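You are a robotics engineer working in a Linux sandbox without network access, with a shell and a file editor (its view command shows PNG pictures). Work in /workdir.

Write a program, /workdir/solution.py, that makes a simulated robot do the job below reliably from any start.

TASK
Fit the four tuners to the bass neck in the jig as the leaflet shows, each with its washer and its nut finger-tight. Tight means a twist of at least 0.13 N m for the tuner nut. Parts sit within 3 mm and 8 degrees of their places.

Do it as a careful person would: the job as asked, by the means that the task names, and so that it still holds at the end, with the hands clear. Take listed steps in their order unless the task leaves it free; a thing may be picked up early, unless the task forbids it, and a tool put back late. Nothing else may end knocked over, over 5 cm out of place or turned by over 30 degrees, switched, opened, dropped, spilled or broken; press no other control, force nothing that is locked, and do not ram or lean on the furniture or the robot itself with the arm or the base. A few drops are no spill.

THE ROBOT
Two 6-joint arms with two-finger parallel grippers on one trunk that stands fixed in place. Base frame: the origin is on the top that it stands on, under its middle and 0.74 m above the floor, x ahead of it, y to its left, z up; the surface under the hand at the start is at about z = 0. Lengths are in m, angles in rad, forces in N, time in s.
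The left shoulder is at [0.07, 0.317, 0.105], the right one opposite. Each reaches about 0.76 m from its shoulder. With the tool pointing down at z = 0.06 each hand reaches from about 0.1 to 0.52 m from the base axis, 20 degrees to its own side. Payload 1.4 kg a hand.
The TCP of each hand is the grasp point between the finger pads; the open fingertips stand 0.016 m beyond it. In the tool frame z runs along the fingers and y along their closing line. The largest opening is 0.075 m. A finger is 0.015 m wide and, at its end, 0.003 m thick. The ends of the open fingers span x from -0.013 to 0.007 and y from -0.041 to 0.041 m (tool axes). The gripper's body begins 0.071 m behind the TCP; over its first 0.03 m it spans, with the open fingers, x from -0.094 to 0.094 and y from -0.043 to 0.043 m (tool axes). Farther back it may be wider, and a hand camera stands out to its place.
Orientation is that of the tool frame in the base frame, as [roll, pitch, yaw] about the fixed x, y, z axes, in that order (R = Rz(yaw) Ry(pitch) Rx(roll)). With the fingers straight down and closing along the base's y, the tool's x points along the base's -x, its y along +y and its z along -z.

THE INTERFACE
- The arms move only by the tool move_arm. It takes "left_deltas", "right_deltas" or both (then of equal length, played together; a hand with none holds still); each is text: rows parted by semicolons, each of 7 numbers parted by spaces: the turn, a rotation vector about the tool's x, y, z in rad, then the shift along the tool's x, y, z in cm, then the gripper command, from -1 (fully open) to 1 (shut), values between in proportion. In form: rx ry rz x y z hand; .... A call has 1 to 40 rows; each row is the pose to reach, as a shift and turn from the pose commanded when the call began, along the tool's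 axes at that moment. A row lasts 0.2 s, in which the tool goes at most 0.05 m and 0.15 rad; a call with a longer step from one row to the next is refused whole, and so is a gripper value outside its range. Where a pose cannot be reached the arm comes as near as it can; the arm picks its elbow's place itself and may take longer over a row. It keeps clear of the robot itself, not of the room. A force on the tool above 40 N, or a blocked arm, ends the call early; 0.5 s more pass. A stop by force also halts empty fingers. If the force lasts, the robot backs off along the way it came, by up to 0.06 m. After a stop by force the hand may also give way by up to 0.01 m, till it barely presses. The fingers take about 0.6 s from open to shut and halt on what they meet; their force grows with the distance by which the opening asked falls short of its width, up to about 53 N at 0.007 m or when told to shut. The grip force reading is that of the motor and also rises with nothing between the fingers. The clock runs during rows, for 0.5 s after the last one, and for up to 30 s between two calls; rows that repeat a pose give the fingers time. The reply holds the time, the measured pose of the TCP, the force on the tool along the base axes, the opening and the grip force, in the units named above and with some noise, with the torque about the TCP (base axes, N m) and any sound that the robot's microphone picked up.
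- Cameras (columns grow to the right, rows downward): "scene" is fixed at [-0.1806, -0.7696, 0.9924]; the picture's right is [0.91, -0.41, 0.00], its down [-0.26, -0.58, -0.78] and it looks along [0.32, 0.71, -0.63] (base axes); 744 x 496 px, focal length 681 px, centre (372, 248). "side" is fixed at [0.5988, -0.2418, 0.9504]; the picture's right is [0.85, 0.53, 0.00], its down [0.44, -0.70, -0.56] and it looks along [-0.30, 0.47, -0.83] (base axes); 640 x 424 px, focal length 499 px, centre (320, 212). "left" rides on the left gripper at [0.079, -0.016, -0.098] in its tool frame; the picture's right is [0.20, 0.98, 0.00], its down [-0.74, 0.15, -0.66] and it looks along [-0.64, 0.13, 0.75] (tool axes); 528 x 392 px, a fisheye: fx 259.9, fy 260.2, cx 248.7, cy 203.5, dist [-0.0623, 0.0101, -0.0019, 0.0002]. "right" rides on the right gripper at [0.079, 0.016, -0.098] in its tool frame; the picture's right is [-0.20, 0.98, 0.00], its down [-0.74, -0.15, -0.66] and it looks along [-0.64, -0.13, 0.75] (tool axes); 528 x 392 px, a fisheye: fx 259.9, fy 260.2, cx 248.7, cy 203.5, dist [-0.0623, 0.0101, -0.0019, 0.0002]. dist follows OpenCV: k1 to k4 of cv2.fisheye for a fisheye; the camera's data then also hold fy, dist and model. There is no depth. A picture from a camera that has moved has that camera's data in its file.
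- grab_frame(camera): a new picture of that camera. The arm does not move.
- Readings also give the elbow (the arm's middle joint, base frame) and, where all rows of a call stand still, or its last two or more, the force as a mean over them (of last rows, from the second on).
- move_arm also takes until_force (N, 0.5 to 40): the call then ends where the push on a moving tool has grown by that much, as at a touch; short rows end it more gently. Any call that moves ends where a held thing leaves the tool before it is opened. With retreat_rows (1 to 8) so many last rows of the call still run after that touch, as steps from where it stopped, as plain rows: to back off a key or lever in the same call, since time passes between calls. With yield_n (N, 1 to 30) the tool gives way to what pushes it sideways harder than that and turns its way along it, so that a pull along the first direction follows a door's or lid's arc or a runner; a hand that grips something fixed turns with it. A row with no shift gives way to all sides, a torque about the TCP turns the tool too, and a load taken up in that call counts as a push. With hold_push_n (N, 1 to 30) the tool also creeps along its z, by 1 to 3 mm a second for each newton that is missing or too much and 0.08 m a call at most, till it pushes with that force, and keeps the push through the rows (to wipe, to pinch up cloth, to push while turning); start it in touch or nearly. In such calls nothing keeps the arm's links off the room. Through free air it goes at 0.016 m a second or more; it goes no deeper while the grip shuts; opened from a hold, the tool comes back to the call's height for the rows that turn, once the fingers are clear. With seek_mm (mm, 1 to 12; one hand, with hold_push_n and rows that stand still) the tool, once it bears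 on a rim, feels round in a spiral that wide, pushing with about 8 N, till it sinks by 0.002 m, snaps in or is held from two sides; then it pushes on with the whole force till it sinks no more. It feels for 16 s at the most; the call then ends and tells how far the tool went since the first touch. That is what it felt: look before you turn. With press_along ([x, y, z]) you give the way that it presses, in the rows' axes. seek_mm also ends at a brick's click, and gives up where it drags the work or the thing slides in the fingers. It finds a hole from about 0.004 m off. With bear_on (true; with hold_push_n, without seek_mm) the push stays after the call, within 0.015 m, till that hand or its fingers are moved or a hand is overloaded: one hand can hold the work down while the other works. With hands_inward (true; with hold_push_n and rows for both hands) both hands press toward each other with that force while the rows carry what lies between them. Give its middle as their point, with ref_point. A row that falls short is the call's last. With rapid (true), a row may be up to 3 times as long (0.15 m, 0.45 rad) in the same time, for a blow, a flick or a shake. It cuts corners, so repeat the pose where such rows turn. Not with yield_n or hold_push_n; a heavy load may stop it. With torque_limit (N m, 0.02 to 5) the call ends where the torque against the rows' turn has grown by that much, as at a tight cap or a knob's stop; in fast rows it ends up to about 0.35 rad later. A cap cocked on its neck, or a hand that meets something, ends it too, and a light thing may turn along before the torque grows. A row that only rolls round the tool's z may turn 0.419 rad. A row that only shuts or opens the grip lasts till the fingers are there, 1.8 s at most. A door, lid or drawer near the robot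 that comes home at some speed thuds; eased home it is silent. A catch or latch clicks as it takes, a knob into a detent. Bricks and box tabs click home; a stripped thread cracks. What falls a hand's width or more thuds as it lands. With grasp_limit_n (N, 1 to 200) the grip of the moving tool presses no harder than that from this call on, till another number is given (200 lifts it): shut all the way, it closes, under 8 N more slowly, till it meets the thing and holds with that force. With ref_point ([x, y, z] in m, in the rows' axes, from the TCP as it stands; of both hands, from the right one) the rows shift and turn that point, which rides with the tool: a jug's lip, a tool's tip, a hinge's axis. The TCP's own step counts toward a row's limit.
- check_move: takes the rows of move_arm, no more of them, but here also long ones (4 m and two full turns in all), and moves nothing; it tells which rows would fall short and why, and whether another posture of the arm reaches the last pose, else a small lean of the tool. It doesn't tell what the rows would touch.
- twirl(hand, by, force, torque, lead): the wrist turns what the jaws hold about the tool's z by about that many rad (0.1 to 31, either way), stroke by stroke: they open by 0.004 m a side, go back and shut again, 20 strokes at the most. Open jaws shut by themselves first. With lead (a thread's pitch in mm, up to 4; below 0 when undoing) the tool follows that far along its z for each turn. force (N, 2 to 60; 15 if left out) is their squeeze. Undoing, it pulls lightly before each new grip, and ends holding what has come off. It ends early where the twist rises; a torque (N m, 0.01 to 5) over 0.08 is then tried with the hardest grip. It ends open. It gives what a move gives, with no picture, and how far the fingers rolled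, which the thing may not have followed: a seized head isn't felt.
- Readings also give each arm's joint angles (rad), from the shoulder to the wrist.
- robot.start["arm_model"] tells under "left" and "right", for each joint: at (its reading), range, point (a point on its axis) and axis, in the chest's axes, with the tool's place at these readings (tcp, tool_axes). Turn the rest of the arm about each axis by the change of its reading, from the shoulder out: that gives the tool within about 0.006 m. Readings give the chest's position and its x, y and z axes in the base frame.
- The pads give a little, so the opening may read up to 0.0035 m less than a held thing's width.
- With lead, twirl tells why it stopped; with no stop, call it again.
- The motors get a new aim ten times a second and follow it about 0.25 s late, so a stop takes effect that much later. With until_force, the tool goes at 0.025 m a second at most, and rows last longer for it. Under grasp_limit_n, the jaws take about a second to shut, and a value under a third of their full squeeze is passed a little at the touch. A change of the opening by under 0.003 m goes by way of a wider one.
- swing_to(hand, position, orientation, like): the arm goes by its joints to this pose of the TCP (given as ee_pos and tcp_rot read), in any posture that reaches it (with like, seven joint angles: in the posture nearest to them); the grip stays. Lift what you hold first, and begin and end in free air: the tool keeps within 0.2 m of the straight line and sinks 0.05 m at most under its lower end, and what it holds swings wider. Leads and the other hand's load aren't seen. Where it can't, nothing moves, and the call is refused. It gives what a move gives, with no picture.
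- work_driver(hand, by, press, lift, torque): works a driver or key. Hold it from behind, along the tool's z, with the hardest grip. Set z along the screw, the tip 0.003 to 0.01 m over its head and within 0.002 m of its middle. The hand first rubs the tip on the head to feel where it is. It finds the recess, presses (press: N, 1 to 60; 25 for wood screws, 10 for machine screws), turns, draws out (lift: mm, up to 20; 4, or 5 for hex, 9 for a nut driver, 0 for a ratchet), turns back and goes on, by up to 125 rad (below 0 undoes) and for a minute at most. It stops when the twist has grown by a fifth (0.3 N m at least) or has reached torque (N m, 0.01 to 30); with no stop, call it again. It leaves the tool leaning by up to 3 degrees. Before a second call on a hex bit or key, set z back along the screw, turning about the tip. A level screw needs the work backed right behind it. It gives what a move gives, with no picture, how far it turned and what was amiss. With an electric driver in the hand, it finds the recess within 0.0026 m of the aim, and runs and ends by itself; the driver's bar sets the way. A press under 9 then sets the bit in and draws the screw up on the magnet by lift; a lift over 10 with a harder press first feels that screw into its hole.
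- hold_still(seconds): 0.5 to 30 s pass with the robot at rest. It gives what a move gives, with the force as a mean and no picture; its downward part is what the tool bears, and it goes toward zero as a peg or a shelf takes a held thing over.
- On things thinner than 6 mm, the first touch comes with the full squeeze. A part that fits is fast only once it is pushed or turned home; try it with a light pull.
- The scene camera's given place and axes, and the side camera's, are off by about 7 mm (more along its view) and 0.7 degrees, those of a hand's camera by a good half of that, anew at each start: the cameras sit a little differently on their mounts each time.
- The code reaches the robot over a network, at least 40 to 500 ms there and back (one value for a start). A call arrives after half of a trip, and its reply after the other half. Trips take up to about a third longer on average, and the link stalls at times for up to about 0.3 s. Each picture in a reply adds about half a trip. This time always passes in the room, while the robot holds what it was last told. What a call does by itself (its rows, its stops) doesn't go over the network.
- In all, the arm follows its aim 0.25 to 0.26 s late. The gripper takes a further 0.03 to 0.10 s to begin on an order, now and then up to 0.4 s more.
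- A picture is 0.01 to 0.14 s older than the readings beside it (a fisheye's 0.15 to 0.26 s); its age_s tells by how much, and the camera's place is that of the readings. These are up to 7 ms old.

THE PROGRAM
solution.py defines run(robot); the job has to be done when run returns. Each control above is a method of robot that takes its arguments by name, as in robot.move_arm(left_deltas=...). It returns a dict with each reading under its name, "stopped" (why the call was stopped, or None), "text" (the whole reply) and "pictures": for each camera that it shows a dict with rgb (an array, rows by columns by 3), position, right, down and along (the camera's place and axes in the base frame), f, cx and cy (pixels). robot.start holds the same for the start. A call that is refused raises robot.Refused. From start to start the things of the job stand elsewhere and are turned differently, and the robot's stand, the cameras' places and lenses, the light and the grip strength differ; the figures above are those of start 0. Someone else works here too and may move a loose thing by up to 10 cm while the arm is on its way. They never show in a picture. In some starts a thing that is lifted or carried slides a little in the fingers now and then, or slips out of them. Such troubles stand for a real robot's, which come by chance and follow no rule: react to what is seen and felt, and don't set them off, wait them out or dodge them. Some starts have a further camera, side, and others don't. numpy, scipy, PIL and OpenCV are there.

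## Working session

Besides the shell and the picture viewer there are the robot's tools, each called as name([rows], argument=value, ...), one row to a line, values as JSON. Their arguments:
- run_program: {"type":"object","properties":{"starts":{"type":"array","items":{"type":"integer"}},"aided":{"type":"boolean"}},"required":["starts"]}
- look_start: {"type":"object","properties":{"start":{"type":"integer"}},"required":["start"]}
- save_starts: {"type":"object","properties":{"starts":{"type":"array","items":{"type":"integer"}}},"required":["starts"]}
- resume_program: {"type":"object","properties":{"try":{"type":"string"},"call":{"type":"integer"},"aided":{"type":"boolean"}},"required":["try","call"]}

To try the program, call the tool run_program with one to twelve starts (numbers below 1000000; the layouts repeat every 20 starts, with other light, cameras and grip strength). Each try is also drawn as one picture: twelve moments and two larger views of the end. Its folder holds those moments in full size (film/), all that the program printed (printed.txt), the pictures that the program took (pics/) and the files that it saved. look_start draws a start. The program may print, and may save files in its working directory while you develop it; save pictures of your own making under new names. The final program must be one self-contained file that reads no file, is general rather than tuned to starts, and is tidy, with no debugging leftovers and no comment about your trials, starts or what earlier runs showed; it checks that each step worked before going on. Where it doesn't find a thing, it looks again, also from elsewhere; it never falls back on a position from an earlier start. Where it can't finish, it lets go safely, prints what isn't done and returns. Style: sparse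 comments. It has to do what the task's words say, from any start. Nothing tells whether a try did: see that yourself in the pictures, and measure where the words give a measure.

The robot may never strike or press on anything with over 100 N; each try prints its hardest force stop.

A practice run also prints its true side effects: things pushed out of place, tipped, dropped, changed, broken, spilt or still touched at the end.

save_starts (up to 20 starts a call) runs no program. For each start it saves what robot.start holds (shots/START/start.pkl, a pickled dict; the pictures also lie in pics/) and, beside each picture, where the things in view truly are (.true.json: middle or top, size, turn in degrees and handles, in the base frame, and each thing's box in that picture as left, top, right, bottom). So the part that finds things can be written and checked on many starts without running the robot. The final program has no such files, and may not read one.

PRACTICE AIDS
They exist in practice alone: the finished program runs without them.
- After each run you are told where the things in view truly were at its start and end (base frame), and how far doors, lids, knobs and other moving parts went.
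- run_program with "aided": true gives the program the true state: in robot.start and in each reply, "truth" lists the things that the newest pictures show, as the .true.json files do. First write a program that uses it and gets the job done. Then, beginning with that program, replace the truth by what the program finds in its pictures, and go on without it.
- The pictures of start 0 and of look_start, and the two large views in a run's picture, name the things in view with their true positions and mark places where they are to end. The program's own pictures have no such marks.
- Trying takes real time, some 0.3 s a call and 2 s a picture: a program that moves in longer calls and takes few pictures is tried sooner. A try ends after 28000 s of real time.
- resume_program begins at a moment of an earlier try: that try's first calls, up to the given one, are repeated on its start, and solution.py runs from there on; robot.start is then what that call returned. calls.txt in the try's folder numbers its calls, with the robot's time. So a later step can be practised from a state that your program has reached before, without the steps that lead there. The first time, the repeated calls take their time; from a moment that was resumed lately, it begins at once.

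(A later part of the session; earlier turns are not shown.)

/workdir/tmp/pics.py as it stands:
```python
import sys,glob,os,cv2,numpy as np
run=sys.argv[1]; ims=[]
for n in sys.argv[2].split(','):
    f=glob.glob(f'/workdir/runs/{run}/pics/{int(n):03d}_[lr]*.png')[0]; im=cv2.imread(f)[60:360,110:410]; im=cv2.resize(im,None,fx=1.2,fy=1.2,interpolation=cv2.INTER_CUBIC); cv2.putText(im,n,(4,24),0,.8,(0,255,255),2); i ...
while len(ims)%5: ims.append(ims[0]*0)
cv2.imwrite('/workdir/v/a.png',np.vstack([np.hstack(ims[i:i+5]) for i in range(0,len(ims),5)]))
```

run_program(starts=[95,96,97,101,102,103,105,107,108,109,110,113])

```text
start 95: the program ran to its end; ended at 1634 s after 567 calls; force stops 0; side effects: none; picture: runs/035_start95/film.png
truly, at the start (base frame, m): bass neck middle [0.474, -0.014, 0.016], turned -91.0 degrees; bass tuner middle [0.359, 0.351, 0.027], turned -46.0 degrees; tuner washer middle [0.338, 0.075, 0.016], turned 90.0 degrees; bass tuner middle [0.36, 0.269, 0.027], turned -113.0 degrees; tuner washer middle [0.338, 0.035, 0.016], turned 90.0 degrees; bass tuner middle [0.356, 0.195, 0.027], turned -96.0 degrees; tuner washer middle [0.338, -0.005, 0.016], turned 90.0 degrees; bass tuner middle [0.371, 0.132, 0.027], turned -93.0 degrees; tuner washer middle [0.338, -0.045, 0.016], turned 90.0 degrees; tuner nut middle [0.239, 0.338, 0.004], turned 162.0 degrees; tuner nut middle [0.349, -0.152, 0.004], turned -62.0 degrees; tuner nut middle [0.275, 0.181, 0.014], turned 37.0 degrees; tuner nut middle [0.337, -0.103, 0.004], turned 86.0 degrees; scrap tray middle [0.392, -0.395, 0.016], turned -90.0 degrees; blown tube middle [0.247, -0.405, 0.052], turned -90.0 degrees; tube rest middle [0.247, -0.405, 0.01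], turned -90.0 degrees
truly, at the end (base frame, m): bass neck middle [0.256, 0.015, 0.04], turned -90.0 degrees; bass tuner middle [0.213, -0.148, 0.039], turned 88.0 degrees; tuner washer middle [0.233, -0.155, 0.039], turned -170.0 degrees; bass tuner middle [0.213, -0.206, 0.039], turned 88.0 degrees; tuner washer middle [0.281, -0.132, 0.039], turned 77.0 degrees; bass tuner middle [0.301, -0.139, 0.039], turned -92.0 degrees; tuner washer middle [0.233, -0.212, 0.039], turned 105.0 degrees; bass tuner middle [0.301, -0.196, 0.039], turned -91.0 degrees; tuner washer middle [0.281, -0.19, 0.039], turned 77.0 degrees; tuner nut middle [0.233, -0.154, 0.043], turned 11.0 degrees; tuner nut middle [0.233, -0.212, 0.043], turned -98.0 degrees; tuner nut middle [0.281, -0.132, 0.043], turned -25.0 degrees; tuner nut middle [0.281, -0.19, 0.043], turned 36.0 degrees; blown tube middle [0.247, -0.405, 0.052], turned -90.0 degrees; scrap tray middle [0.392, -0.395, 0.016], turned -90.0 degrees; tube rest middle [0.247, -0.405, 0.01], turned -90.0 degrees
Trouble: a tuner is no longer where it was.
All four tuners are fitted.

start 96: the program ran to its end; ended at 1708 s after 546 calls; force stops 0; side effects: none; picture: runs/035_start96/film.png
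truly, at the start (base frame, m): bass neck middle [0.473, -0.016, 0.016], turned -89.0 degrees; bass tuner middle [0.376, 0.358, 0.027], turned -88.0 degrees; tuner washer middle [0.338, 0.075, 0.016], turned 90.0 degrees; bass tuner middle [0.352, 0.273, 0.027], turned -88.0 degrees; tuner washer middle [0.338, 0.035, 0.016], turned 90.0 degrees; bass tuner middle [0.305, 0.148, 0.027], turned -156.0 degrees; tuner washer middle [0.338, -0.005, 0.016], turned 90.0 degrees; bass tuner middle [0.535, 0.319, 0.027], turned 25.0 degrees; tuner washer middle [0.338, -0.045, 0.016], turned 90.0 degrees; tuner nut middle [0.296, -0.034, 0.004], turned 172.0 degrees; tuner nut middle [0.272, 0.387, 0.004], turned 148.0 degrees; tuner nut middle [0.344, -0.093, 0.004], turned -166.0 degrees; tuner nut middle [0.216, -0.015, 0.004], turned 96.0 degrees; scrap tray middle [0.392, -0.395, 0.016], turned -90.0 degrees; blown tube middle [0.247, -0.405, 0.052], turned -90.0 degrees; tube rest middle [0.247, -0.405, 0.01], turned -90.0 degrees
truly, at the end (base frame, m): bass neck middle [0.257, 0.016, 0.04], turned -90.0 degrees; bass tuner middle [0.301, -0.138, 0.039], turned -92.0 degrees; tuner washer middle [0.233, -0.154, 0.039], turned -174.0 degrees; bass tuner middle [0.213, -0.206, 0.039], turned 88.0 degrees; tuner washer middle [0.281, -0.132, 0.039], turned 135.0 degrees; bass tuner middle [0.213, -0.148, 0.039], turned 88.0 degrees; tuner washer middle [0.233, -0.212, 0.039], turned 121.0 degrees; bass tuner middle [0.301, -0.196, 0.039], turned -92.0 degrees; tuner washer middle [0.281, -0.19, 0.039], turned 76.0 degrees; tuner nut middle [0.233, -0.212, 0.043], turned 151.0 degrees; tuner nut middle [0.233, -0.154, 0.043], turned -24.0 degrees; tuner nut middle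 [0.281, -0.19, 0.043], turned 138.0 degrees; tuner nut middle [0.281, -0.132, 0.043], turned 37.0 degrees; blown tube middle [0.247, -0.405, 0.052], turned -90.0 degrees; scrap tray middle [0.392, -0.395, 0.016], turned -90.0 degrees; tube rest middle [0.247, -0.405, 0.01], turned -90.0 degrees
All four tuners are fitted.

start 97: the program ran to its end; ended at 1658 s after 561 calls; force stops 0; side effects: none; picture: runs/035_start97/film.png
truly, at the start (base frame, m): bass neck middle [0.467, 0.016, 0.016], turned -90.0 degrees; bass tuner middle [0.518, 0.341, 0.027], turned -77.0 degrees; tuner washer middle [0.338, 0.075, 0.016], turned 90.0 degrees; bass tuner middle [0.21, 0.346, 0.027], turned 39.0 degrees; tuner washer middle [0.338, 0.035, 0.016], turned 90.0 degrees; bass tuner middle [0.32, 0.207, 0.027], turned -61.0 degrees; tuner washer middle [0.338, -0.005, 0.016], turned 90.0 degrees; bass tuner middle [0.363, 0.136, 0.027], turned -89.0 degrees; tuner washer middle [0.338, -0.045, 0.016], turned 90.0 degrees; tuner nut middle [0.253, 0.193, 0.014], turned 78.0 degrees; tuner nut middle [0.395, -0.138, 0.004], turned -77.0 degrees; tuner nut middle [0.208, -0.078, 0.004], turned -61.0 degrees; tuner nut middle [0.394, -0.064, 0.009], turned -108.0 degrees; scrap tray middle [0.392, -0.395, 0.016], turned -90.0 degrees; blown tube middle [0.247, -0.405, 0.052], turned -90.0 degrees; tube rest middle [0.247, -0.405, 0.01], turned -90.0 degrees
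truly, at the end (base frame, m): bass neck middle [0.257, 0.015, 0.04], turned -90.0 degrees; bass tuner middle [0.213, -0.147, 0.039], turned 88.0 degrees; tuner washer middle [0.233, -0.155, 0.039], turned 135.0 degrees; bass tuner middle [0.213, -0.206, 0.039], turned 89.0 degrees; tuner washer middle [0.281, -0.132, 0.039], turned 99.0 degrees; bass tuner middle [0.301, -0.197, 0.039], turned -92.0 degrees; tuner washer middle [0.233, -0.213, 0.039], turned 60.0 degrees; bass tuner middle [0.301, -0.139, 0.039], turned -92.0 degrees; tuner washer middle [0.28, -0.19, 0.039], turned 77.0 degrees; tuner nut middle [0.233, -0.154, 0.043], turned -72.0 degrees; tuner nut middle [0.281, -0.19, 0.043], turned -86.0 degrees; tuner nut middle [0.233, -0.212, 0.043], turned 163.0 degrees; tuner nut middle [0.281, -0.132, 0.043], turned -86.0 degrees; blown tube middle [0.247, -0.405, 0.052], turned -90.0 degrees; scrap tray middle [0.392, -0.395, 0.016], turned -90.0 degrees; tube rest middle [0.247, -0.405, 0.01], turned -90.0 degrees
Trouble: a tuner is no longer where it was.
All four tuners are fitted.

start 101: the program ran to its end; ended at 1655 s after 569 calls; force stops 0; side effects: none; picture: runs/035_start101/film.png
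truly, at the start (base frame, m): bass neck middle [0.483, 0.046, 0.016], turned -90.0 degrees; bass tuner middle [0.38, 0.342, 0.027], turned 8.0 degrees; tuner washer middle [0.335, 0.106, 0.016], turned 86.0 degrees; bass tuner middle [0.357, 0.253, 0.027], turned -95.0 degrees; tuner washer middle [0.333, 0.067, 0.016], turned 86.0 degrees; bass tuner middle [0.385, 0.169, 0.027], turned -89.0 degrees; tuner washer middle [0.33, 0.027, 0.016], turned 86.0 degrees; bass tuner middle [0.265, 0.308, 0.027], turned 105.0 degrees; tuner washer middle [0.328, -0.013, 0.016], turned 86.0 degrees; tuner nut middle [0.363, -0.133, 0.004], turned 28.0 degrees; tuner nut middle [0.282, 0.094, 0.01], turned -1.0 degrees; tuner nut middle [0.276, 0.144, 0.014], turned 148.0 degrees; tuner nut middle [0.179, 0.039, 0.004], turned -105.0 degrees; scrap tray middle [0.392, -0.395, 0.016], turned -90.0 degrees; blown tube middle [0.247, -0.405, 0.052], turned -90.0 degrees; tube rest middle [0.247, -0.405, 0.01], turned -90.0 degrees
truly, at the end (base frame, m): bass neck middle [0.257, 0.015, 0.04], turned -90.0 degrees; bass tuner middle [0.301, -0.139, 0.039], turned -92.0 degrees; tuner washer middle [0.233, -0.154, 0.039], turned 143.0 degrees; bass tuner middle [0.213, -0.206, 0.039], turned 89.0 degrees; tuner washer middle [0.281, -0.132, 0.039], turned -14.0 degrees; bass tuner middle [0.213, -0.148, 0.039], turned 89.0 degrees; tuner washer middle [0.233, -0.213, 0.039], turned 54.0 degrees; bass tuner middle [0.301, -0.197, 0.039], turned -91.0 degrees; tuner washer middle [0.281, -0.19, 0.039], turned 54.0 degrees; tuner nut middle [0.281, -0.19, 0.043], turned -27.0 degrees; tuner nut middle [0.233, -0.154, 0.043], turned -9.0 degrees; tuner nut middle [0.281, -0.132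, 0.043], turned 103.0 degrees; tuner nut middle [0.233, -0.212, 0.043], turned 152.0 degrees; blown tube middle [0.247, -0.405, 0.052], turned -90.0 degrees; scrap tray middle [0.392, -0.395, 0.016], turned -90.0 degrees; tube rest middle [0.247, -0.405, 0.01], turned -90.0 degrees
Trouble: a tuner is no longer where it was.
All four tuners are fitted.

start 102: the program ran to its end; ended at 1515 s after 534 calls; force stops 0; side effects: none; picture: runs/035_start102/film.png
truly, at the start (base frame, m): bass neck middle [0.469, 0.037, 0.016], turned -91.0 degrees; bass tuner middle [0.157, 0.224, 0.027], turned 80.0 degrees; tuner washer middle [0.338, 0.089, 0.016], turned 94.0 degrees; bass tuner middle [0.365, 0.287, 0.027], turned -113.0 degrees; tuner washer middle [0.341, 0.049, 0.016], turned 94.0 degrees; bass tuner middle [0.411, 0.384, 0.027], turned 50.0 degrees; tuner washer middle [0.343, 0.009, 0.016], turned 94.0 degrees; bass tuner middle [0.34, 0.192, 0.027], turned 140.0 degrees; tuner washer middle [0.346, -0.031, 0.016], turned 94.0 degrees; tuner nut middle [0.371, -0.088, 0.004], turned -52.0 degrees; tuner nut middle [0.378, -0.146, 0.004], turned 105.0 degrees; tuner nut middle [0.29, 0.007, 0.004], turned -113.0 degrees; tuner nut middle [0.247, -0.051, 0.014], turned -167.0 degrees; scrap tray middle [0.392, -0.395, 0.016], turned -90.0 degrees; blown tube middle [0.247, -0.405, 0.052], turned -90.0 degrees; tube rest middle [0.247, -0.405, 0.01], turned -90.0 degrees
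truly, at the end (base frame, m): bass neck middle [0.257, 0.015, 0.04], turned -90.0 degrees; bass tuner middle [0.213, -0.206, 0.039], turned 88.0 degrees; tuner washer middle [0.233, -0.154, 0.039], turned -36.0 degrees; bass tuner middle [0.301, -0.139, 0.039], turned -92.0 degrees; tuner washer middle [0.281, -0.132, 0.039], turned 32.0 degrees; bass tuner middle [0.301, -0.197, 0.039], turned -92.0 degrees; tuner washer middle [0.233, -0.212, 0.039], turned 55.0 degrees; bass tuner middle [0.213, -0.148, 0.039], turned 89.0 degrees; tuner washer middle [0.281, -0.19, 0.039], turned 87.0 degrees; tuner nut middle [0.233, -0.212, 0.043], turned -86.0 degrees; tuner nut middle [0.281, -0.19, 0.043], turned 93.0 degrees; tuner nut middle [0.233, -0.154, 0.043], turned -127.0 degrees; tuner nut middle [0.281, -0.132, 0.043], turned 171.0 degrees; blown tube middle [0.247, -0.405, 0.052], turned -90.0 degrees; scrap tray middle [0.392, -0.395, 0.016], turned -90.0 degrees; tube rest middle [0.247, -0.405, 0.01], turned -90.0 degrees
All four tuners are fitted.

start 103: the program ran to its end; ended at 1852 s after 592 calls; force stops 0; side effects: none; picture: runs/035_start103/film.png
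truly, at the start (base frame, m): bass neck middle [0.471, 0.014, 0.016], turned -89.0 degrees; bass tuner middle [0.197, 0.366, 0.027], turned 38.0 degrees; tuner washer middle [0.338, 0.075, 0.016], turned 90.0 degrees; bass tuner middle [0.366, 0.262, 0.027], turned -71.0 degrees; tuner washer middle [0.338, 0.035, 0.016], turned 90.0 degrees; bass tuner middle [0.344, 0.376, 0.027], turned 154.0 degrees; tuner washer middle [0.338, -0.005, 0.016], turned 90.0 degrees; bass tuner middle [0.365, 0.137, 0.027], turned -90.0 degrees; tuner washer middle [0.338, -0.045, 0.016], turned 90.0 degrees; tuner nut middle [0.287, 0.115, 0.01], turned 82.0 degrees; tuner nut middle [0.372, -0.099, 0.004], turned -121.0 degrees; tuner nut middle [0.285, 0.004, 0.009], turned 35.0 degrees; tuner nut middle [0.358, 0.187, 0.004], turned -63.0 degrees; scrap tray middle [0.392, -0.395, 0.016], turned -90.0 degrees; blown tube middle [0.247, -0.405, 0.052], turned -90.0 degrees; tube rest middle [0.247, -0.405, 0.01], turned -90.0 degrees
truly, at the end (base frame, m): bass neck middle [0.257, 0.015, 0.04], turned -90.0 degrees; bass tuner middle [0.301, -0.138, 0.039], turned -91.0 degrees; tuner washer middle [0.233, -0.155, 0.039], turned 144.0 degrees; bass tuner middle [0.301, -0.196, 0.039], turned -90.0 degrees; tuner washer middle [0.281, -0.132, 0.039], turned 90.0 degrees; bass tuner middle [0.213, -0.148, 0.039], turned 88.0 degrees; tuner washer middle [0.232, -0.212, 0.039], turned 54.0 degrees; bass tuner middle [0.213, -0.206, 0.039], turned 88.0 degrees; tuner washer middle [0.281, -0.19, 0.039], turned 74.0 degrees; tuner nut middle [0.281, -0.132, 0.043], turned 97.0 degrees; tuner nut middle [0.281, -0.19, 0.043], turned -143.0 degrees; tuner nut middle [0.233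, -0.212, 0.043], turned 33.0 degrees; tuner nut middle [0.233, -0.154, 0.043], turned 169.0 degrees; blown tube middle [0.247, -0.405, 0.052], turned -90.0 degrees; scrap tray middle [0.392, -0.395, 0.016], turned -90.0 degrees; tube rest middle [0.247, -0.405, 0.01], turned -90.0 degrees
All four tuners are fitted.

start 105: the program ran to its end; ended at 1803 s after 664 calls; force stops 0; side effects: none; picture: runs/035_start105/film.png
truly, at the start (base frame, m): bass neck middle [0.478, 0.0, 0.016], turned -90.0 degrees; bass tuner middle [0.398, 0.365, 0.027], turned -123.0 degrees; tuner washer middle [0.334, 0.079, 0.016], turned 94.0 degrees; bass tuner middle [0.361, 0.244, 0.027], turned 90.0 degrees; tuner washer middle [0.337, 0.039, 0.016], turned 94.0 degrees; bass tuner middle [0.282, 0.32, 0.027], turned -136.0 degrees; tuner washer middle [0.34, -0.001, 0.016], turned 94.0 degrees; bass tuner middle [0.368, 0.142, 0.027], turned -89.0 degrees; tuner washer middle [0.343, -0.04, 0.016], turned 94.0 degrees; tuner nut middle [0.366, -0.113, 0.004], turned -74.0 degrees; tuner nut middle [0.295, 0.044, 0.004], turned 52.0 degrees; tuner nut middle [0.391, 0.048, 0.012], turned 161.0 degrees; tuner nut middle [0.309, 0.197, 0.004], turned 85.0 degrees; scrap tray middle [0.392, -0.395, 0.016], turned -90.0 degrees; blown tube middle [0.247, -0.405, 0.052], turned -90.0 degrees; tube rest middle [0.247, -0.405, 0.01], turned -90.0 degrees
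truly, at the end (base frame, m): bass neck middle [0.257, 0.016, 0.04], turned -90.0 degrees; bass tuner middle [0.213, -0.206, 0.039], turned 89.0 degrees; tuner washer middle [0.233, -0.154, 0.039], turned 168.0 degrees; bass tuner middle [0.301, -0.197, 0.039], turned -92.0 degrees; tuner washer middle [0.281, -0.132, 0.039], turned 98.0 degrees; bass tuner middle [0.213, -0.147, 0.039], turned 88.0 degrees; tuner washer middle [0.233, -0.212, 0.039], turned 64.0 degrees; bass tuner middle [0.301, -0.139, 0.039], turned -91.0 degrees; tuner washer middle [0.281, -0.19, 0.039], turned 77.0 degrees; tuner nut middle [0.281, -0.19, 0.043], turned -86.0 degrees; tuner nut middle [0.233, -0.154, 0.043], turned 48.0 degrees; tuner nut middle [0.281, -0.132, 0.043], turned 173.0 degrees; tuner nut middle [0.233, -0.212, 0.043], turned -85.0 degrees; blown tube middle [0.247, -0.405, 0.052], turned -90.0 degrees; scrap tray middle [0.392, -0.395, 0.016], turned -90.0 degrees; tube rest middle [0.247, -0.405, 0.01], turned -90.0 degrees
Trouble: a tuner does not sink into its pocket.
All four tuners are fitted.

start 107: the program ran to its end; ended at 1855 s after 556 calls; force stops 0; side effects: none; picture: runs/035_start107/film.png
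truly, at the start (base frame, m): bass neck middle [0.466, -0.03, 0.016], turned -89.0 degrees; bass tuner middle [0.407, 0.374, 0.027], turned 24.0 degrees; tuner washer middle [0.338, 0.075, 0.016], turned 90.0 degrees; bass tuner middle [0.352, 0.239, 0.027], turned -99.0 degrees; tuner washer middle [0.338, 0.035, 0.016], turned 90.0 degrees; bass tuner middle [0.355, 0.171, 0.027], turned -76.0 degrees; tuner washer middle [0.338, -0.005, 0.016], turned 90.0 degrees; bass tuner middle [0.311, 0.351, 0.027], turned 159.0 degrees; tuner washer middle [0.338, -0.045, 0.016], turned 90.0 degrees; tuner nut middle [0.25, 0.149, 0.014], turned -68.0 degrees; tuner nut middle [0.237, 0.192, 0.014], turned 78.0 degrees; tuner nut middle [0.371, -0.11, 0.004], turned 42.0 degrees; tuner nut middle [0.29, -0.048, 0.004], turned 113.0 degrees; scrap tray middle [0.392, -0.395, 0.016], turned -90.0 degrees; blown tube middle [0.247, -0.405, 0.052], turned -90.0 degrees; tube rest middle [0.247, -0.405, 0.01], turned -90.0 degrees
truly, at the end (base frame, m): bass neck middle [0.256, 0.015, 0.04], turned -90.0 degrees; bass tuner middle [0.301, -0.139, 0.039], turned -92.0 degrees; tuner washer middle [0.233, -0.155, 0.039], turned 10.0 degrees; bass tuner middle [0.213, -0.148, 0.039], turned 89.0 degrees; tuner washer middle [0.281, -0.132, 0.039], turned 73.0 degrees; bass tuner middle [0.213, -0.206, 0.039], turned 88.0 degrees; tuner washer middle [0.233, -0.212, 0.039], turned 30.0 degrees; bass tuner middle [0.301, -0.196, 0.039], turned -91.0 degrees; tuner washer middle [0.281, -0.19, 0.039], turned 84.0 degrees; tuner nut middle [0.233, -0.154, 0.043], turned 176.0 degrees; tuner nut middle [0.281, -0.132, 0.043], turned -69.0 degrees; tuner nut middle [0.281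, -0.19, 0.043], turned 35.0 degrees; tuner nut middle [0.233, -0.212, 0.043], turned 92.0 degrees; blown tube middle [0.247, -0.405, 0.052], turned -90.0 degrees; scrap tray middle [0.392, -0.395, 0.016], turned -90.0 degrees; tube rest middle [0.247, -0.405, 0.01], turned -90.0 degrees
All four tuners are fitted.

start 108: the program ran to its end; ended at 1679 s after 564 calls; force stops 0; side effects: none; picture: runs/035_start108/film.png
truly, at the start (base frame, m): bass neck middle [0.458, -0.018, 0.016], turned -90.0 degrees; bass tuner middle [0.353, 0.315, 0.027], turned -85.0 degrees; tuner washer middle [0.338, 0.125, 0.016], turned 90.0 degrees; bass tuner middle [0.499, 0.428, 0.027], turned -120.0 degrees; tuner washer middle [0.338, 0.085, 0.016], turned 90.0 degrees; bass tuner middle [0.18, 0.359, 0.027], turned 3.0 degrees; tuner washer middle [0.338, 0.045, 0.016], turned 90.0 degrees; bass tuner middle [0.363, 0.185, 0.027], turned -95.0 degrees; tuner washer middle [0.338, 0.005, 0.016], turned 90.0 degrees; tuner nut middle [0.384, 0.237, 0.004], turned -6.0 degrees; tuner nut middle [0.294, 0.163, 0.004], turned 96.0 degrees; tuner nut middle [0.291, 0.061, 0.004], turned -159.0 degrees; tuner nut middle [0.25, 0.098, 0.014], turned -117.0 degrees; scrap tray middle [0.392, -0.345, 0.016], turned -90.0 degrees; blown tube middle [0.247, -0.355, 0.052], turned -90.0 degrees; thumb nut middle [0.297, -0.454, 0.067], turned -90.0 degrees
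truly, at the end (base frame, m): bass neck middle [0.256, 0.066, 0.04], turned -90.0 degrees; bass tuner middle [0.213, -0.156, 0.039], turned 89.0 degrees; tuner washer middle [0.233, -0.104, 0.039], turned 167.0 degrees; bass tuner middle [0.213, -0.098, 0.039], turned 88.0 degrees; tuner washer middle [0.281, -0.082, 0.039], turned 168.0 degrees; bass tuner middle [0.301, -0.146, 0.039], turned -91.0 degrees; tuner washer middle [0.232, -0.163, 0.039], turned 98.0 degrees; bass tuner middle [0.301, -0.089, 0.039], turned -92.0 degrees; tuner washer middle [0.281, -0.14, 0.039], turned 77.0 degrees; tuner nut middle [0.233, -0.104, 0.043], turned -138.0 degrees; tuner nut middle [0.281, -0.14, 0.043], turned -87.0 degrees; tuner nut middle [0.281, -0.082, 0.043], turned -130.0 degrees; tuner nut middle [0.233, -0.162, 0.043], turned -148.0 degrees; blown tube middle [0.247, -0.355, 0.052], turned -90.0 degrees; thumb nut middle [0.297, -0.454, 0.067], turned -90.0 degrees; scrap tray middle [0.392, -0.345, 0.016], turned -90.0 degrees
Trouble: the right arm stopped: out of reach.
All four tuners are fitted.

start 109: the program ran to its end; ended at 1691 s after 572 calls; force stops 0; side effects: none; picture: runs/035_start109/film.png
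truly, at the start (base frame, m): bass neck middle [0.466, 0.034, 0.016], turned -91.0 degrees; bass tuner middle [0.314, 0.317, 0.027], turned -90.0 degrees; tuner washer middle [0.342, 0.055, 0.016], turned 90.0 degrees; bass tuner middle [0.442, 0.374, 0.027], turned -104.0 degrees; tuner washer middle [0.342, 0.015, 0.016], turned 90.0 degrees; bass tuner middle [0.367, 0.238, 0.027], turned -144.0 degrees; tuner washer middle [0.341, -0.025, 0.016], turned 90.0 degrees; bass tuner middle [0.364, 0.127, 0.027], turned -100.0 degrees; tuner washer middle [0.341, -0.065, 0.016], turned 90.0 degrees; tuner nut middle [0.373, -0.124, 0.004], turned 93.0 degrees; tuner nut middle [0.271, 0.205, 0.014], turned -86.0 degrees; tuner nut middle [0.241, 0.081, 0.014], turned -96.0 degrees; tuner nut middle [0.283, -0.046, 0.009], turned -1.0 degrees; scrap tray middle [0.392, -0.395, 0.016], turned -90.0 degrees; blown tube middle [0.247, -0.405, 0.052], turned -90.0 degrees; tube rest middle [0.247, -0.405, 0.01], turned -90.0 degrees
truly, at the end (base frame, m): bass neck middle [0.257, 0.015, 0.04], turned -90.0 degrees; bass tuner middle [0.301, -0.139, 0.039], turned -92.0 degrees; tuner washer middle [0.233, -0.155, 0.039], turned -1.0 degrees; bass tuner middle [0.301, -0.197, 0.039], turned -91.0 degrees; tuner washer middle [0.281, -0.132, 0.039], turned 46.0 degrees; bass tuner middle [0.213, -0.148, 0.039], turned 89.0 degrees; tuner washer middle [0.233, -0.212, 0.039], turned 75.0 degrees; bass tuner middle [0.213, -0.206, 0.039], turned 90.0 degrees; tuner washer middle [0.281, -0.191, 0.039], turned 75.0 degrees; tuner nut middle [0.281, -0.19, 0.043], turned 98.0 degrees; tuner nut middle [0.233, -0.154, 0.043], turned 167.0 degrees; tuner nut middle [0.281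, -0.132, 0.043], turned -125.0 degrees; tuner nut middle [0.233, -0.212, 0.043], turned -26.0 degrees; blown tube middle [0.247, -0.405, 0.052], turned -90.0 degrees; scrap tray middle [0.392, -0.395, 0.016], turned -90.0 degrees; tube rest middle [0.247, -0.405, 0.01], turned -90.0 degrees
Trouble: a tuner is no longer where it was.
All four tuners are fitted.

start 110: the program ran to its end; ended at 512 s after 228 calls; force stops 0; side effects: none; picture: runs/035_start110/film.png
truly, at the start (base frame, m): bass neck middle [0.421, 0.026, 0.016], turned -92.0 degrees; bass tuner middle [0.345, 0.431, 0.027], turned 99.0 degrees; tuner washer middle [0.288, 0.125, 0.016], turned 90.0 degrees; bass tuner middle [0.308, 0.329, 0.027], turned -89.0 degrees; tuner washer middle [0.288, 0.085, 0.016], turned 90.0 degrees; bass tuner middle [0.169, 0.358, 0.027], turned -79.0 degrees; tuner washer middle [0.288, 0.045, 0.016], turned 90.0 degrees; bass tuner middle [0.315, 0.187, 0.027], turned -90.0 degrees; tuner washer middle [0.288, 0.005, 0.016], turned 90.0 degrees; tuner nut middle [0.288, -0.06, 0.004], turned 91.0 degrees; tuner nut middle [0.242, 0.177, 0.004], turned -164.0 degrees; tuner nut middle [0.202, 0.248, 0.014], turned 19.0 degrees; tuner nut middle [0.205, -0.018, 0.014], turned 12.0 degrees; scrap tray middle [0.342, -0.345, 0.016], turned -90.0 degrees; blown tube middle [0.197, -0.355, 0.052], turned -90.0 degrees; thumb nut middle [0.247, -0.454, 0.067], turned -90.0 degrees
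truly, at the end (base frame, m): bass neck middle [0.421, 0.026, 0.016], turned -92.0 degrees; bass tuner middle [0.163, -0.098, 0.039], turned 90.0 degrees; tuner washer middle [0.288, 0.125, 0.016], turned 90.0 degrees; bass tuner middle [0.163, -0.156, 0.039], turned 90.0 degrees; tuner washer middle [0.288, 0.085, 0.016], turned 90.0 degrees; bass tuner middle [0.251, -0.146, 0.039], turned -90.0 degrees; tuner washer middle [0.288, 0.045, 0.016], turned 90.0 degrees; bass tuner middle [0.251, -0.089, 0.039], turned -92.0 degrees; tuner washer middle [0.288, 0.005, 0.016], turned 90.0 degrees; tuner nut middle [0.337, -0.131, 0.004], turned 72.0 degrees; tuner nut middle [0.318, -0.203, 0.004], turned -148.0 degrees; tuner nut middle [0.202, 0.248, 0.014], turned 19.0 degrees; tuner nut middle [0.294, -0.044, 0.004], turned 11.0 degrees; peg board middle [0.307, 0.065, 0.01], turned -90.0 degrees; bass neck leaflet middle [0.591, 0.06, 0.133], turned -90.0 degrees
Trouble: something lies where a tuner is to be put down.
Trouble: something lies where a tuner is to be put down.
Trouble: something lies where a tuner is to be put down.
Trouble: something lies where a tuner is to be put down.
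Trouble: the right arm stopped: out of reach.
Trouble: a move was refused: it found no way there; nothing moved.
Trouble: the right arm stopped: out of reach.
Trouble: a nut cannot be got at.
Trouble: a move was refused: it found no way there; nothing moved.
Trouble: the right arm stopped: out of reach.
Trouble: a move was refused: it found no way there; nothing moved.
Trouble: the right arm stopped: out of reach.
Trouble: a move was refused: it found no way there; nothing moved.
Trouble: the right arm stopped: out of reach.
Trouble: a move was refused: it found no way there; nothing moved.
Trouble: the right arm stopped: out of reach.
Trouble: a move was refused: it found no way there; nothing moved.
Trouble: the right arm stopped: out of reach.
Trouble: a move was refused: it found no way there; nothing moved.
Trouble: the right arm stopped: out of reach.
Trouble: a move was refused: it found no way there; nothing moved.
Trouble: the right arm stopped: out of reach.
Trouble: a move was refused: it found no way there; nothing moved.
Trouble: the right arm stopped: out of reach.
Not done: 1 neck to fit, 4 washers to put on, 4 nuts to tighten.

start 113: the program ran to its end; ended at 1697 s after 585 calls; force stops 0; side effects: none; picture: runs/035_start113/film.png
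truly, at the start (base frame, m): bass neck middle [0.475, -0.005, 0.016], turned -89.0 degrees; bass tuner middle [0.365, 0.299, 0.027], turned -90.0 degrees; tuner washer middle [0.345, 0.076, 0.016], turned 88.0 degrees; bass tuner middle [0.322, 0.38, 0.027], turned 27.0 degrees; tuner washer middle [0.344, 0.036, 0.016], turned 88.0 degrees; bass tuner middle [0.505, 0.351, 0.027], turned 55.0 degrees; tuner washer middle [0.343, -0.004, 0.016], turned 88.0 degrees; bass tuner middle [0.357, 0.225, 0.027], turned -43.0 degrees; tuner washer middle [0.341, -0.044, 0.016], turned 88.0 degrees; tuner nut middle [0.24, 0.113, 0.014], turned -5.0 degrees; tuner nut middle [0.185, 0.23, 0.004], turned -107.0 degrees; tuner nut middle [0.27, 0.035, 0.014], turned 100.0 degrees; tuner nut middle [0.284, 0.144, 0.009], turned 27.0 degrees; scrap tray middle [0.392, -0.395, 0.016], turned -90.0 degrees; blown tube middle [0.247, -0.405, 0.052], turned -90.0 degrees; tube rest middle [0.247, -0.405, 0.01], turned -90.0 degrees
truly, at the end (base frame, m): bass neck middle [0.256, 0.016, 0.04], turned -90.0 degrees; bass tuner middle [0.213, -0.206, 0.039], turned 88.0 degrees; tuner washer middle [0.233, -0.154, 0.039], turned -15.0 degrees; bass tuner middle [0.301, -0.139, 0.039], turned -92.0 degrees; tuner washer middle [0.281, -0.132, 0.039], turned 28.0 degrees; bass tuner middle [0.213, -0.147, 0.039], turned 88.0 degrees; tuner washer middle [0.233, -0.212, 0.039], turned 76.0 degrees; bass tuner middle [0.301, -0.196, 0.039], turned -91.0 degrees; tuner washer middle [0.281, -0.19, 0.039], turned 72.0 degrees; tuner nut middle [0.233, -0.212, 0.043], turned -94.0 degrees; tuner nut middle [0.233, -0.154, 0.043], turned 170.0 degrees; tuner nut middle [0.281,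 -0.19, 0.043], turned 35.0 degrees; tuner nut middle [0.281, -0.132, 0.043], turned -147.0 degrees; blown tube middle [0.247, -0.405, 0.052], turned -90.0 degrees; scrap tray middle [0.392, -0.395, 0.016], turned -90.0 degrees; tube rest middle [0.247, -0.405, 0.01], turned -90.0 degrees
Trouble: a tuner is no longer where it was.
All four tuners are fitted.
```

```bash
cd /workdir; tail -60 runs/035_start110/calls.txt | cut -c1-150 | paste - - - ; python - <<'E'
import glob,os
fs=sorted(glob.glob('/workdir/runs/035_start110/pics/*_[lr]*.png'),key=lambda f:int(os.path.basename(f).split('_')[0]))
print(' '.join(os.path.basename(f)[:-4].replace('_left','L').replace('_right','R') for f in fs))
E
ls runs/035_start110 runs/035_start110/film; cat src/a_geo.py
```

```text
160 369.7 s grab_frame	161 372.4 s move_arm	162 373.5 s move_arm
163 375.3 s move_arm	164 375.5 s grab_frame	165 381.8 s move_arm
166 382.1 s grab_frame	167 386.2 s move_arm	168 390.0 s move_arm
169 393.7 s move_arm	170 395.5 s move_arm	171 397.4 s move_arm
172 400.1 s move_arm	173 403.1 s move_arm	174 404.7 s move_arm
175 406.6 s move_arm	176 414.2 s move_arm	177 419.0 s move_arm
178 419.2 s grab_frame	179 421.6 s move_arm	180 425.3 s move_arm
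181 429.0 s move_arm	182 430.1 s move_arm	183 431.9 s move_arm
184 432.1 s grab_frame	185 435.2 s move_arm	186 437.2 s move_arm
187 438.3 s move_arm	188 440.0 s move_arm	189 446.9 s move_arm
190 447.1 s grab_frame	191 449.4 s move_arm	192 450.6 s move_arm
193 452.3 s move_arm	194 452.5 s grab_frame	195 456.0 s move_arm
196 458.1 s move_arm	197 461.9 s move_arm	198 463.0 s move_arm
199 464.7 s move_arm	200 472.0 s move_arm	201 472.2 s grab_frame
202 474.5 s move_arm	203 475.7 s move_arm	204 477.4 s move_arm
205 477.6 s grab_frame	206 482.7 s move_arm	207 484.7 s move_arm
208 485.8 s move_arm	209 487.5 s move_arm	210 494.2 s move_arm
211 500.1 s move_arm	212 504.1 s move_arm	213 505.3 s move_arm
214 506.4 s move_arm	215 507.6 s move_arm	216 508.8 s move_arm
217 510.0 s move_arm	218 511.1 s move_arm	219 512.3 s move_arm
000L 000R 006R 009R 011R 014R 016R 019R 021R 024R 028L 030L 033L 035L 038L 040L 043L 048L 051L 059R 064R 067R 083L 088L 090L 098R 104R 106R 119L 123L 125L 131L 136L 138L 145L 152L 159L 166L 176R 180R 182R 195L 199L 201L 215R 222R 228R 233R 240R 245R
runs/035_start110:
calls.txt
film
film.png
pics
printed.txt
solution.py

runs/035_start110/film:
00_0s.png
01_25s.png
02_50s.png
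03_83s.png
04_110s.png
05_143s.png
06_182s.png
07_228s.png
08_284s.png
09_340s.png
10_429s.png
11_512s.png
"""Fits the four tuners to the bass neck in the jig, each with its washer and nut."""
import copy
from collections import Counter
from contextlib import suppress
from itertools import product

import cv2
import numpy as np
from scipy.spatial.transform import Rotation

MM = 1e-3
DEG = np.pi / 180
UP = np.array([0, 0, 1.])


def log(*words): pass  # log
def mark(job, what): pass  # log
def mm(twist): return twist * np.repeat([1000, 57.3], 3)  # log


class Trouble(Exception):
    """A step that did not work out."""


# ---------------------------------------------------------------- geometry

def frame(p=(0, 0, 0), turn=(0, 0, 0)):
    T = np.eye(4)
    T[:3, :3] = cv2.Rodrigues(np.array(turn, float))[0]
    T[:3, 3] = p
    return T


def flat(x, y, z=0., yaw=0.):
    return frame((x, y, z), (0, 0, yaw))


def raised(T, dz):
    return flat(0, 0, dz) @ T


def inv(T):
    return np.linalg.inv(T)


def at(T, points):
    return np.asarray(points, float) @ T[:3, :3].T + T[:3, 3]


def nudged(T, twist):
    """T shifted, and turned about its own origin, along the base axes."""
    N = frame(turn=twist[3:]) @ T
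    N[:3, 3] = T[:3, 3] + twist[:3]
    return N


def gap(A, B):
    """The twist that nudges B onto A."""
    R = A[:3, :3] @ B[:3, :3].T
    return np.r_[A[:3, 3] - B[:3, 3], Rotation.from_matrix(R).as_rotvec()]


def yaw_of(T):
    return np.arctan2(T[1, 0], T[0, 0])


def tilt_of(T):
    return np.arccos(min(1., abs(T[2, 2])))


def wrap(a, period=2 * np.pi):
    return (a + period / 2) % period - period / 2


def norm(v):
    return np.linalg.norm(v, axis=-1)


def apart(A, B):
    return norm(A[:2, 3] - B[:2, 3])


def ring(r, n, z=0., phase=0.):
    a = phase + np.arange(n) * 2 * np.pi / n
    return np.c_[r * np.cos(a), r * np.sin(a), np.full(n, z)]


def box(x0, x1, y0, y1):
    return np.array([(x0, y0), (x1, y0), (x1, y1), (x0, y1)])


def prism(corners, z0, z1):
    return np.array([(x, y, z) for z in (z0, z1) for x, y in corners])


FLIP = np.diag([-1., 1, -1, 1])


def down(p, heading=0., pitch=0.):
    """Tool pose with the fingers down; the hand camera looks along the heading."""
    return flat(*p, heading) @ frame(turn=(0, -pitch, 0)) @ FLIP


# ---------------------------------------------------------------- arm model

UPPER, FORE, WRIST = .264, np.array([.245, 0, .06]), .074
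TCP = np.array([.044, 0, .1663])
LOW = np.array([-2.583, -1.536, .45, -1.536, .035, -2.059])
HIGH = np.array([3.019, 2.059, 3.054, 1.536, 3.107, 2.059])


def root(side):
    return np.array([.06, -.3 * side, .105])


def forward(side, q, stretch=(0, 0)):
    a, b = q[1], q[1] + q[2] - np.pi / 2
    T = flat(*root(side), side * q[0]) @ flat(.02, 0)
    T = T @ frame((UPPER + stretch[0]) * np.array([np.sin(a), 0, np.cos(a)]), (0, b, 0))
    T = T @ frame(FORE + [stretch[1], 0, 0], (0, q[3] - np.pi / 2, 0))
    T = T @ frame((0, 0, -WRIST), (side * (np.pi / 2 - q[4]), 0, 0))
    return T @ flat(0, 0, 0, -side * q[5]) @ FLIP @ frame(TCP)


def backward(side, T):
    w = at(T, -TCP) - root(side)
    yaw = np.arctan2(w[1], w[0])
    M = flat(0, 0, 0, -yaw) @ T @ FLIP
    pitch, lean, roll = np.arctan2(M[0, 2], M[2, 2]), -np.arcsin(M[1, 2]), np.arctan2(M[1, 0], M[1, 1])
    r, z = norm(w[:2]) - .02 + WRIST * np.sin(pitch), w[2] + WRIST * np.cos(pitch)
    fore = norm(FORE)
    bend = np.arccos(np.clip((r * r + z * z - UPPER ** 2 - fore ** 2) / (2 * UPPER * fore), -1, 1))
    q1 = np.arctan2(r, z) - np.arctan2(fore * np.sin(bend), UPPER + fore * np.cos(bend))
    q2 = bend + np.arctan2(FORE[2], FORE[0])
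    return np.array([side * yaw, q1, q2, pitch + np.pi - q1 - q2, np.pi / 2 - side * lean, -side * roll])


def room(q, joints=slice(6)):
    """How far the joints are from their nearest stop."""
    return np.minimum(q - LOW, HIGH - q)[joints].min()


# What the readings leave out: camera mount, arm base, joint zeros, sag, backlash, link lengths, drift.
BASE, ZERO, SAG, LASH, STRETCH, DRIFT = map(slice, (6, 12, 18, 21, 22, 24), (12, 18, 21, 22, 24, 30))
SPREAD = np.r_[2.7, 2.7, 5.5, 5, 5, 5, 4, 4, 3, 14, 14, 10, 5, 8, 5, 50, 50, 60, 10, 12, 12, .6, 2.5, 2.5,
               1, .8, .8, .8, .8, .8] * MM


def true_tool(side, q, strain, error):
    a, b = q[1], q[1] + q[2] - np.pi / 2
    c = b + q[3] - np.pi / 2
    elbow, fore = UPPER * np.sin(a), FORE[0] * np.cos(b) + FORE[2] * np.sin(b)
    wrist = -WRIST * np.sin(c)
    hand = -TCP[2] * np.sin(c) - TCP[0] * np.cos(c) * np.cos(q[5])
    lash = np.array([3.4 * MM + error[LASH][0], 0, 0, 0, .8 * MM, .8 * MM])
    q = q + error[ZERO] + error[DRIFT] - lash * np.tanh(strain / .004) - .04 * strain
    q[1:4] += (.03 + error[SAG]) * [elbow + (fore + wrist) * 2 / 3, fore + wrist, wrist + hand]
    foot = frame(root(side))
    return nudged(foot, error[BASE]) @ inv(foot) @ forward(side, q, error[STRETCH])


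def camera_mount(side):
    turn = (-.5152, -.6324, 1.6896) if side > 0 else (-.5998, -.4875, 1.3036)
    return frame((.0786, .0163 * side, -.0978), turn)
```

View /workdir/runs/035_start110/film.png

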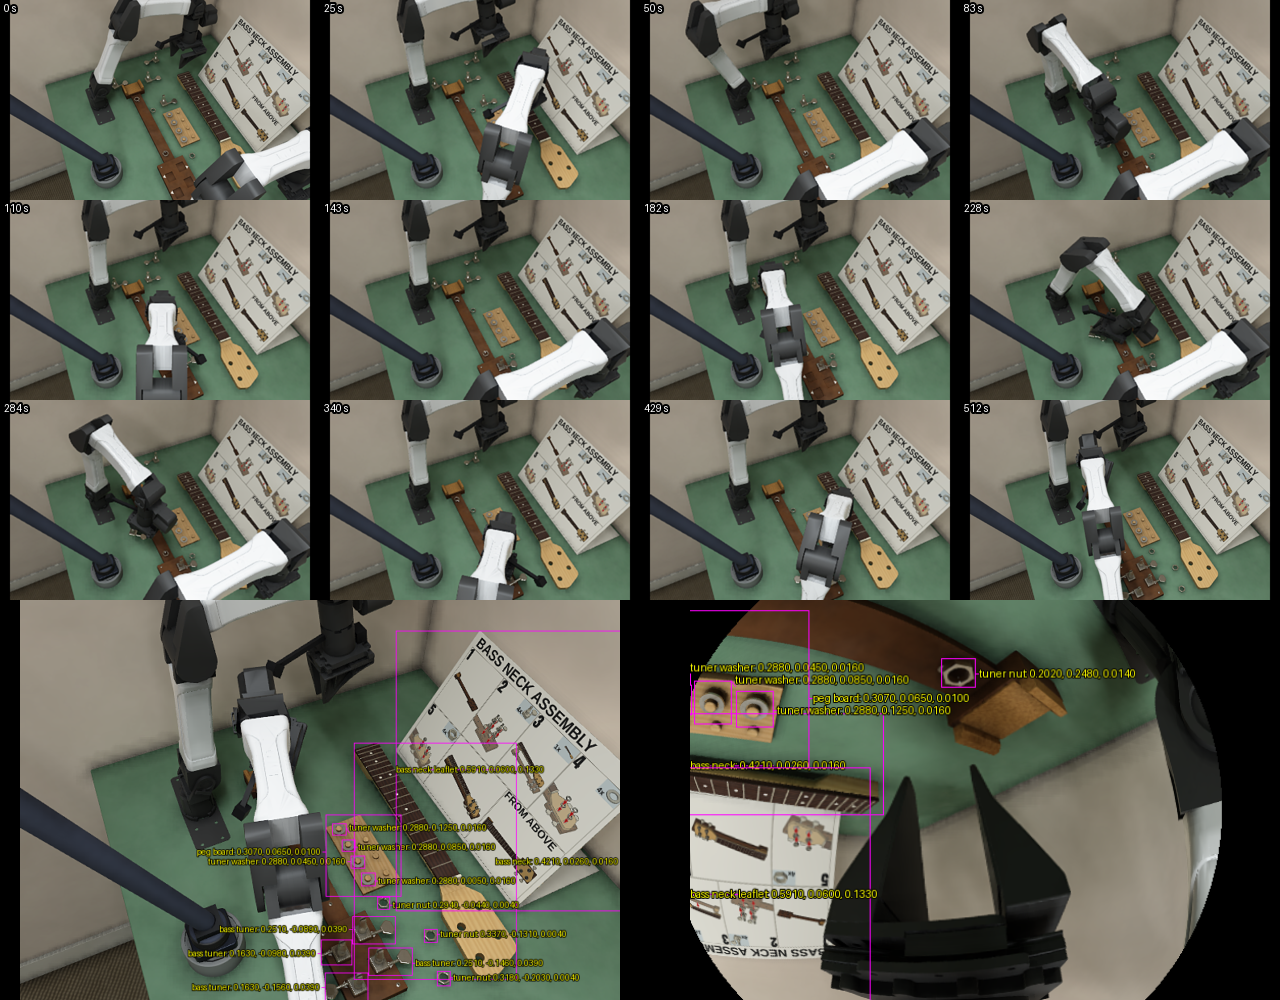

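```bash
cd /workdir; export OMP_NUM_THREADS=1 OPENBLAS_NUM_THREADS=1; python tmp/pics.py 035_start110 131,136,138,145,152,159,166,176,123,125; cat > solution.py <<'E'
import numpy as np
def run(robot):
    print(robot.start['text'])
    def rows(hand, v, n=4):
        from scipy.spatial.transform import Rotation as R
        M = R.from_euler('xyz', last[hand + '_tcp_rot']).as_matrix()
        d = M.T @ np.array(v) * 100
        return ';'.join('0 0 0 %.2f %.2f %.2f 0.2' % tuple(d * (i + 1) / n) for i in range(n))
    last = robot.start
    for v in [(0, 0, .04), (0, -.04, 0), (.04, 0, 0), (-.04, 0, 0), (0, .04, 0), (0, 0, -.02), (.03, -.03, 0), (0,0,0)]:
        try: print(v, robot.check_move(right_deltas=rows('right', v))['text'][:500])
        except robot.Refused as e: print(v, 'refused', e)
    for v in [(0, .04, 0), (.04, 0, 0), (0, 0, .04)]:
        try: print('left', v, robot.check_move(left_deltas=rows('left', v))['text'][:500])
        except robot.Refused as e: print(v, 'refused', e)
E
```

```text
(no output)
```

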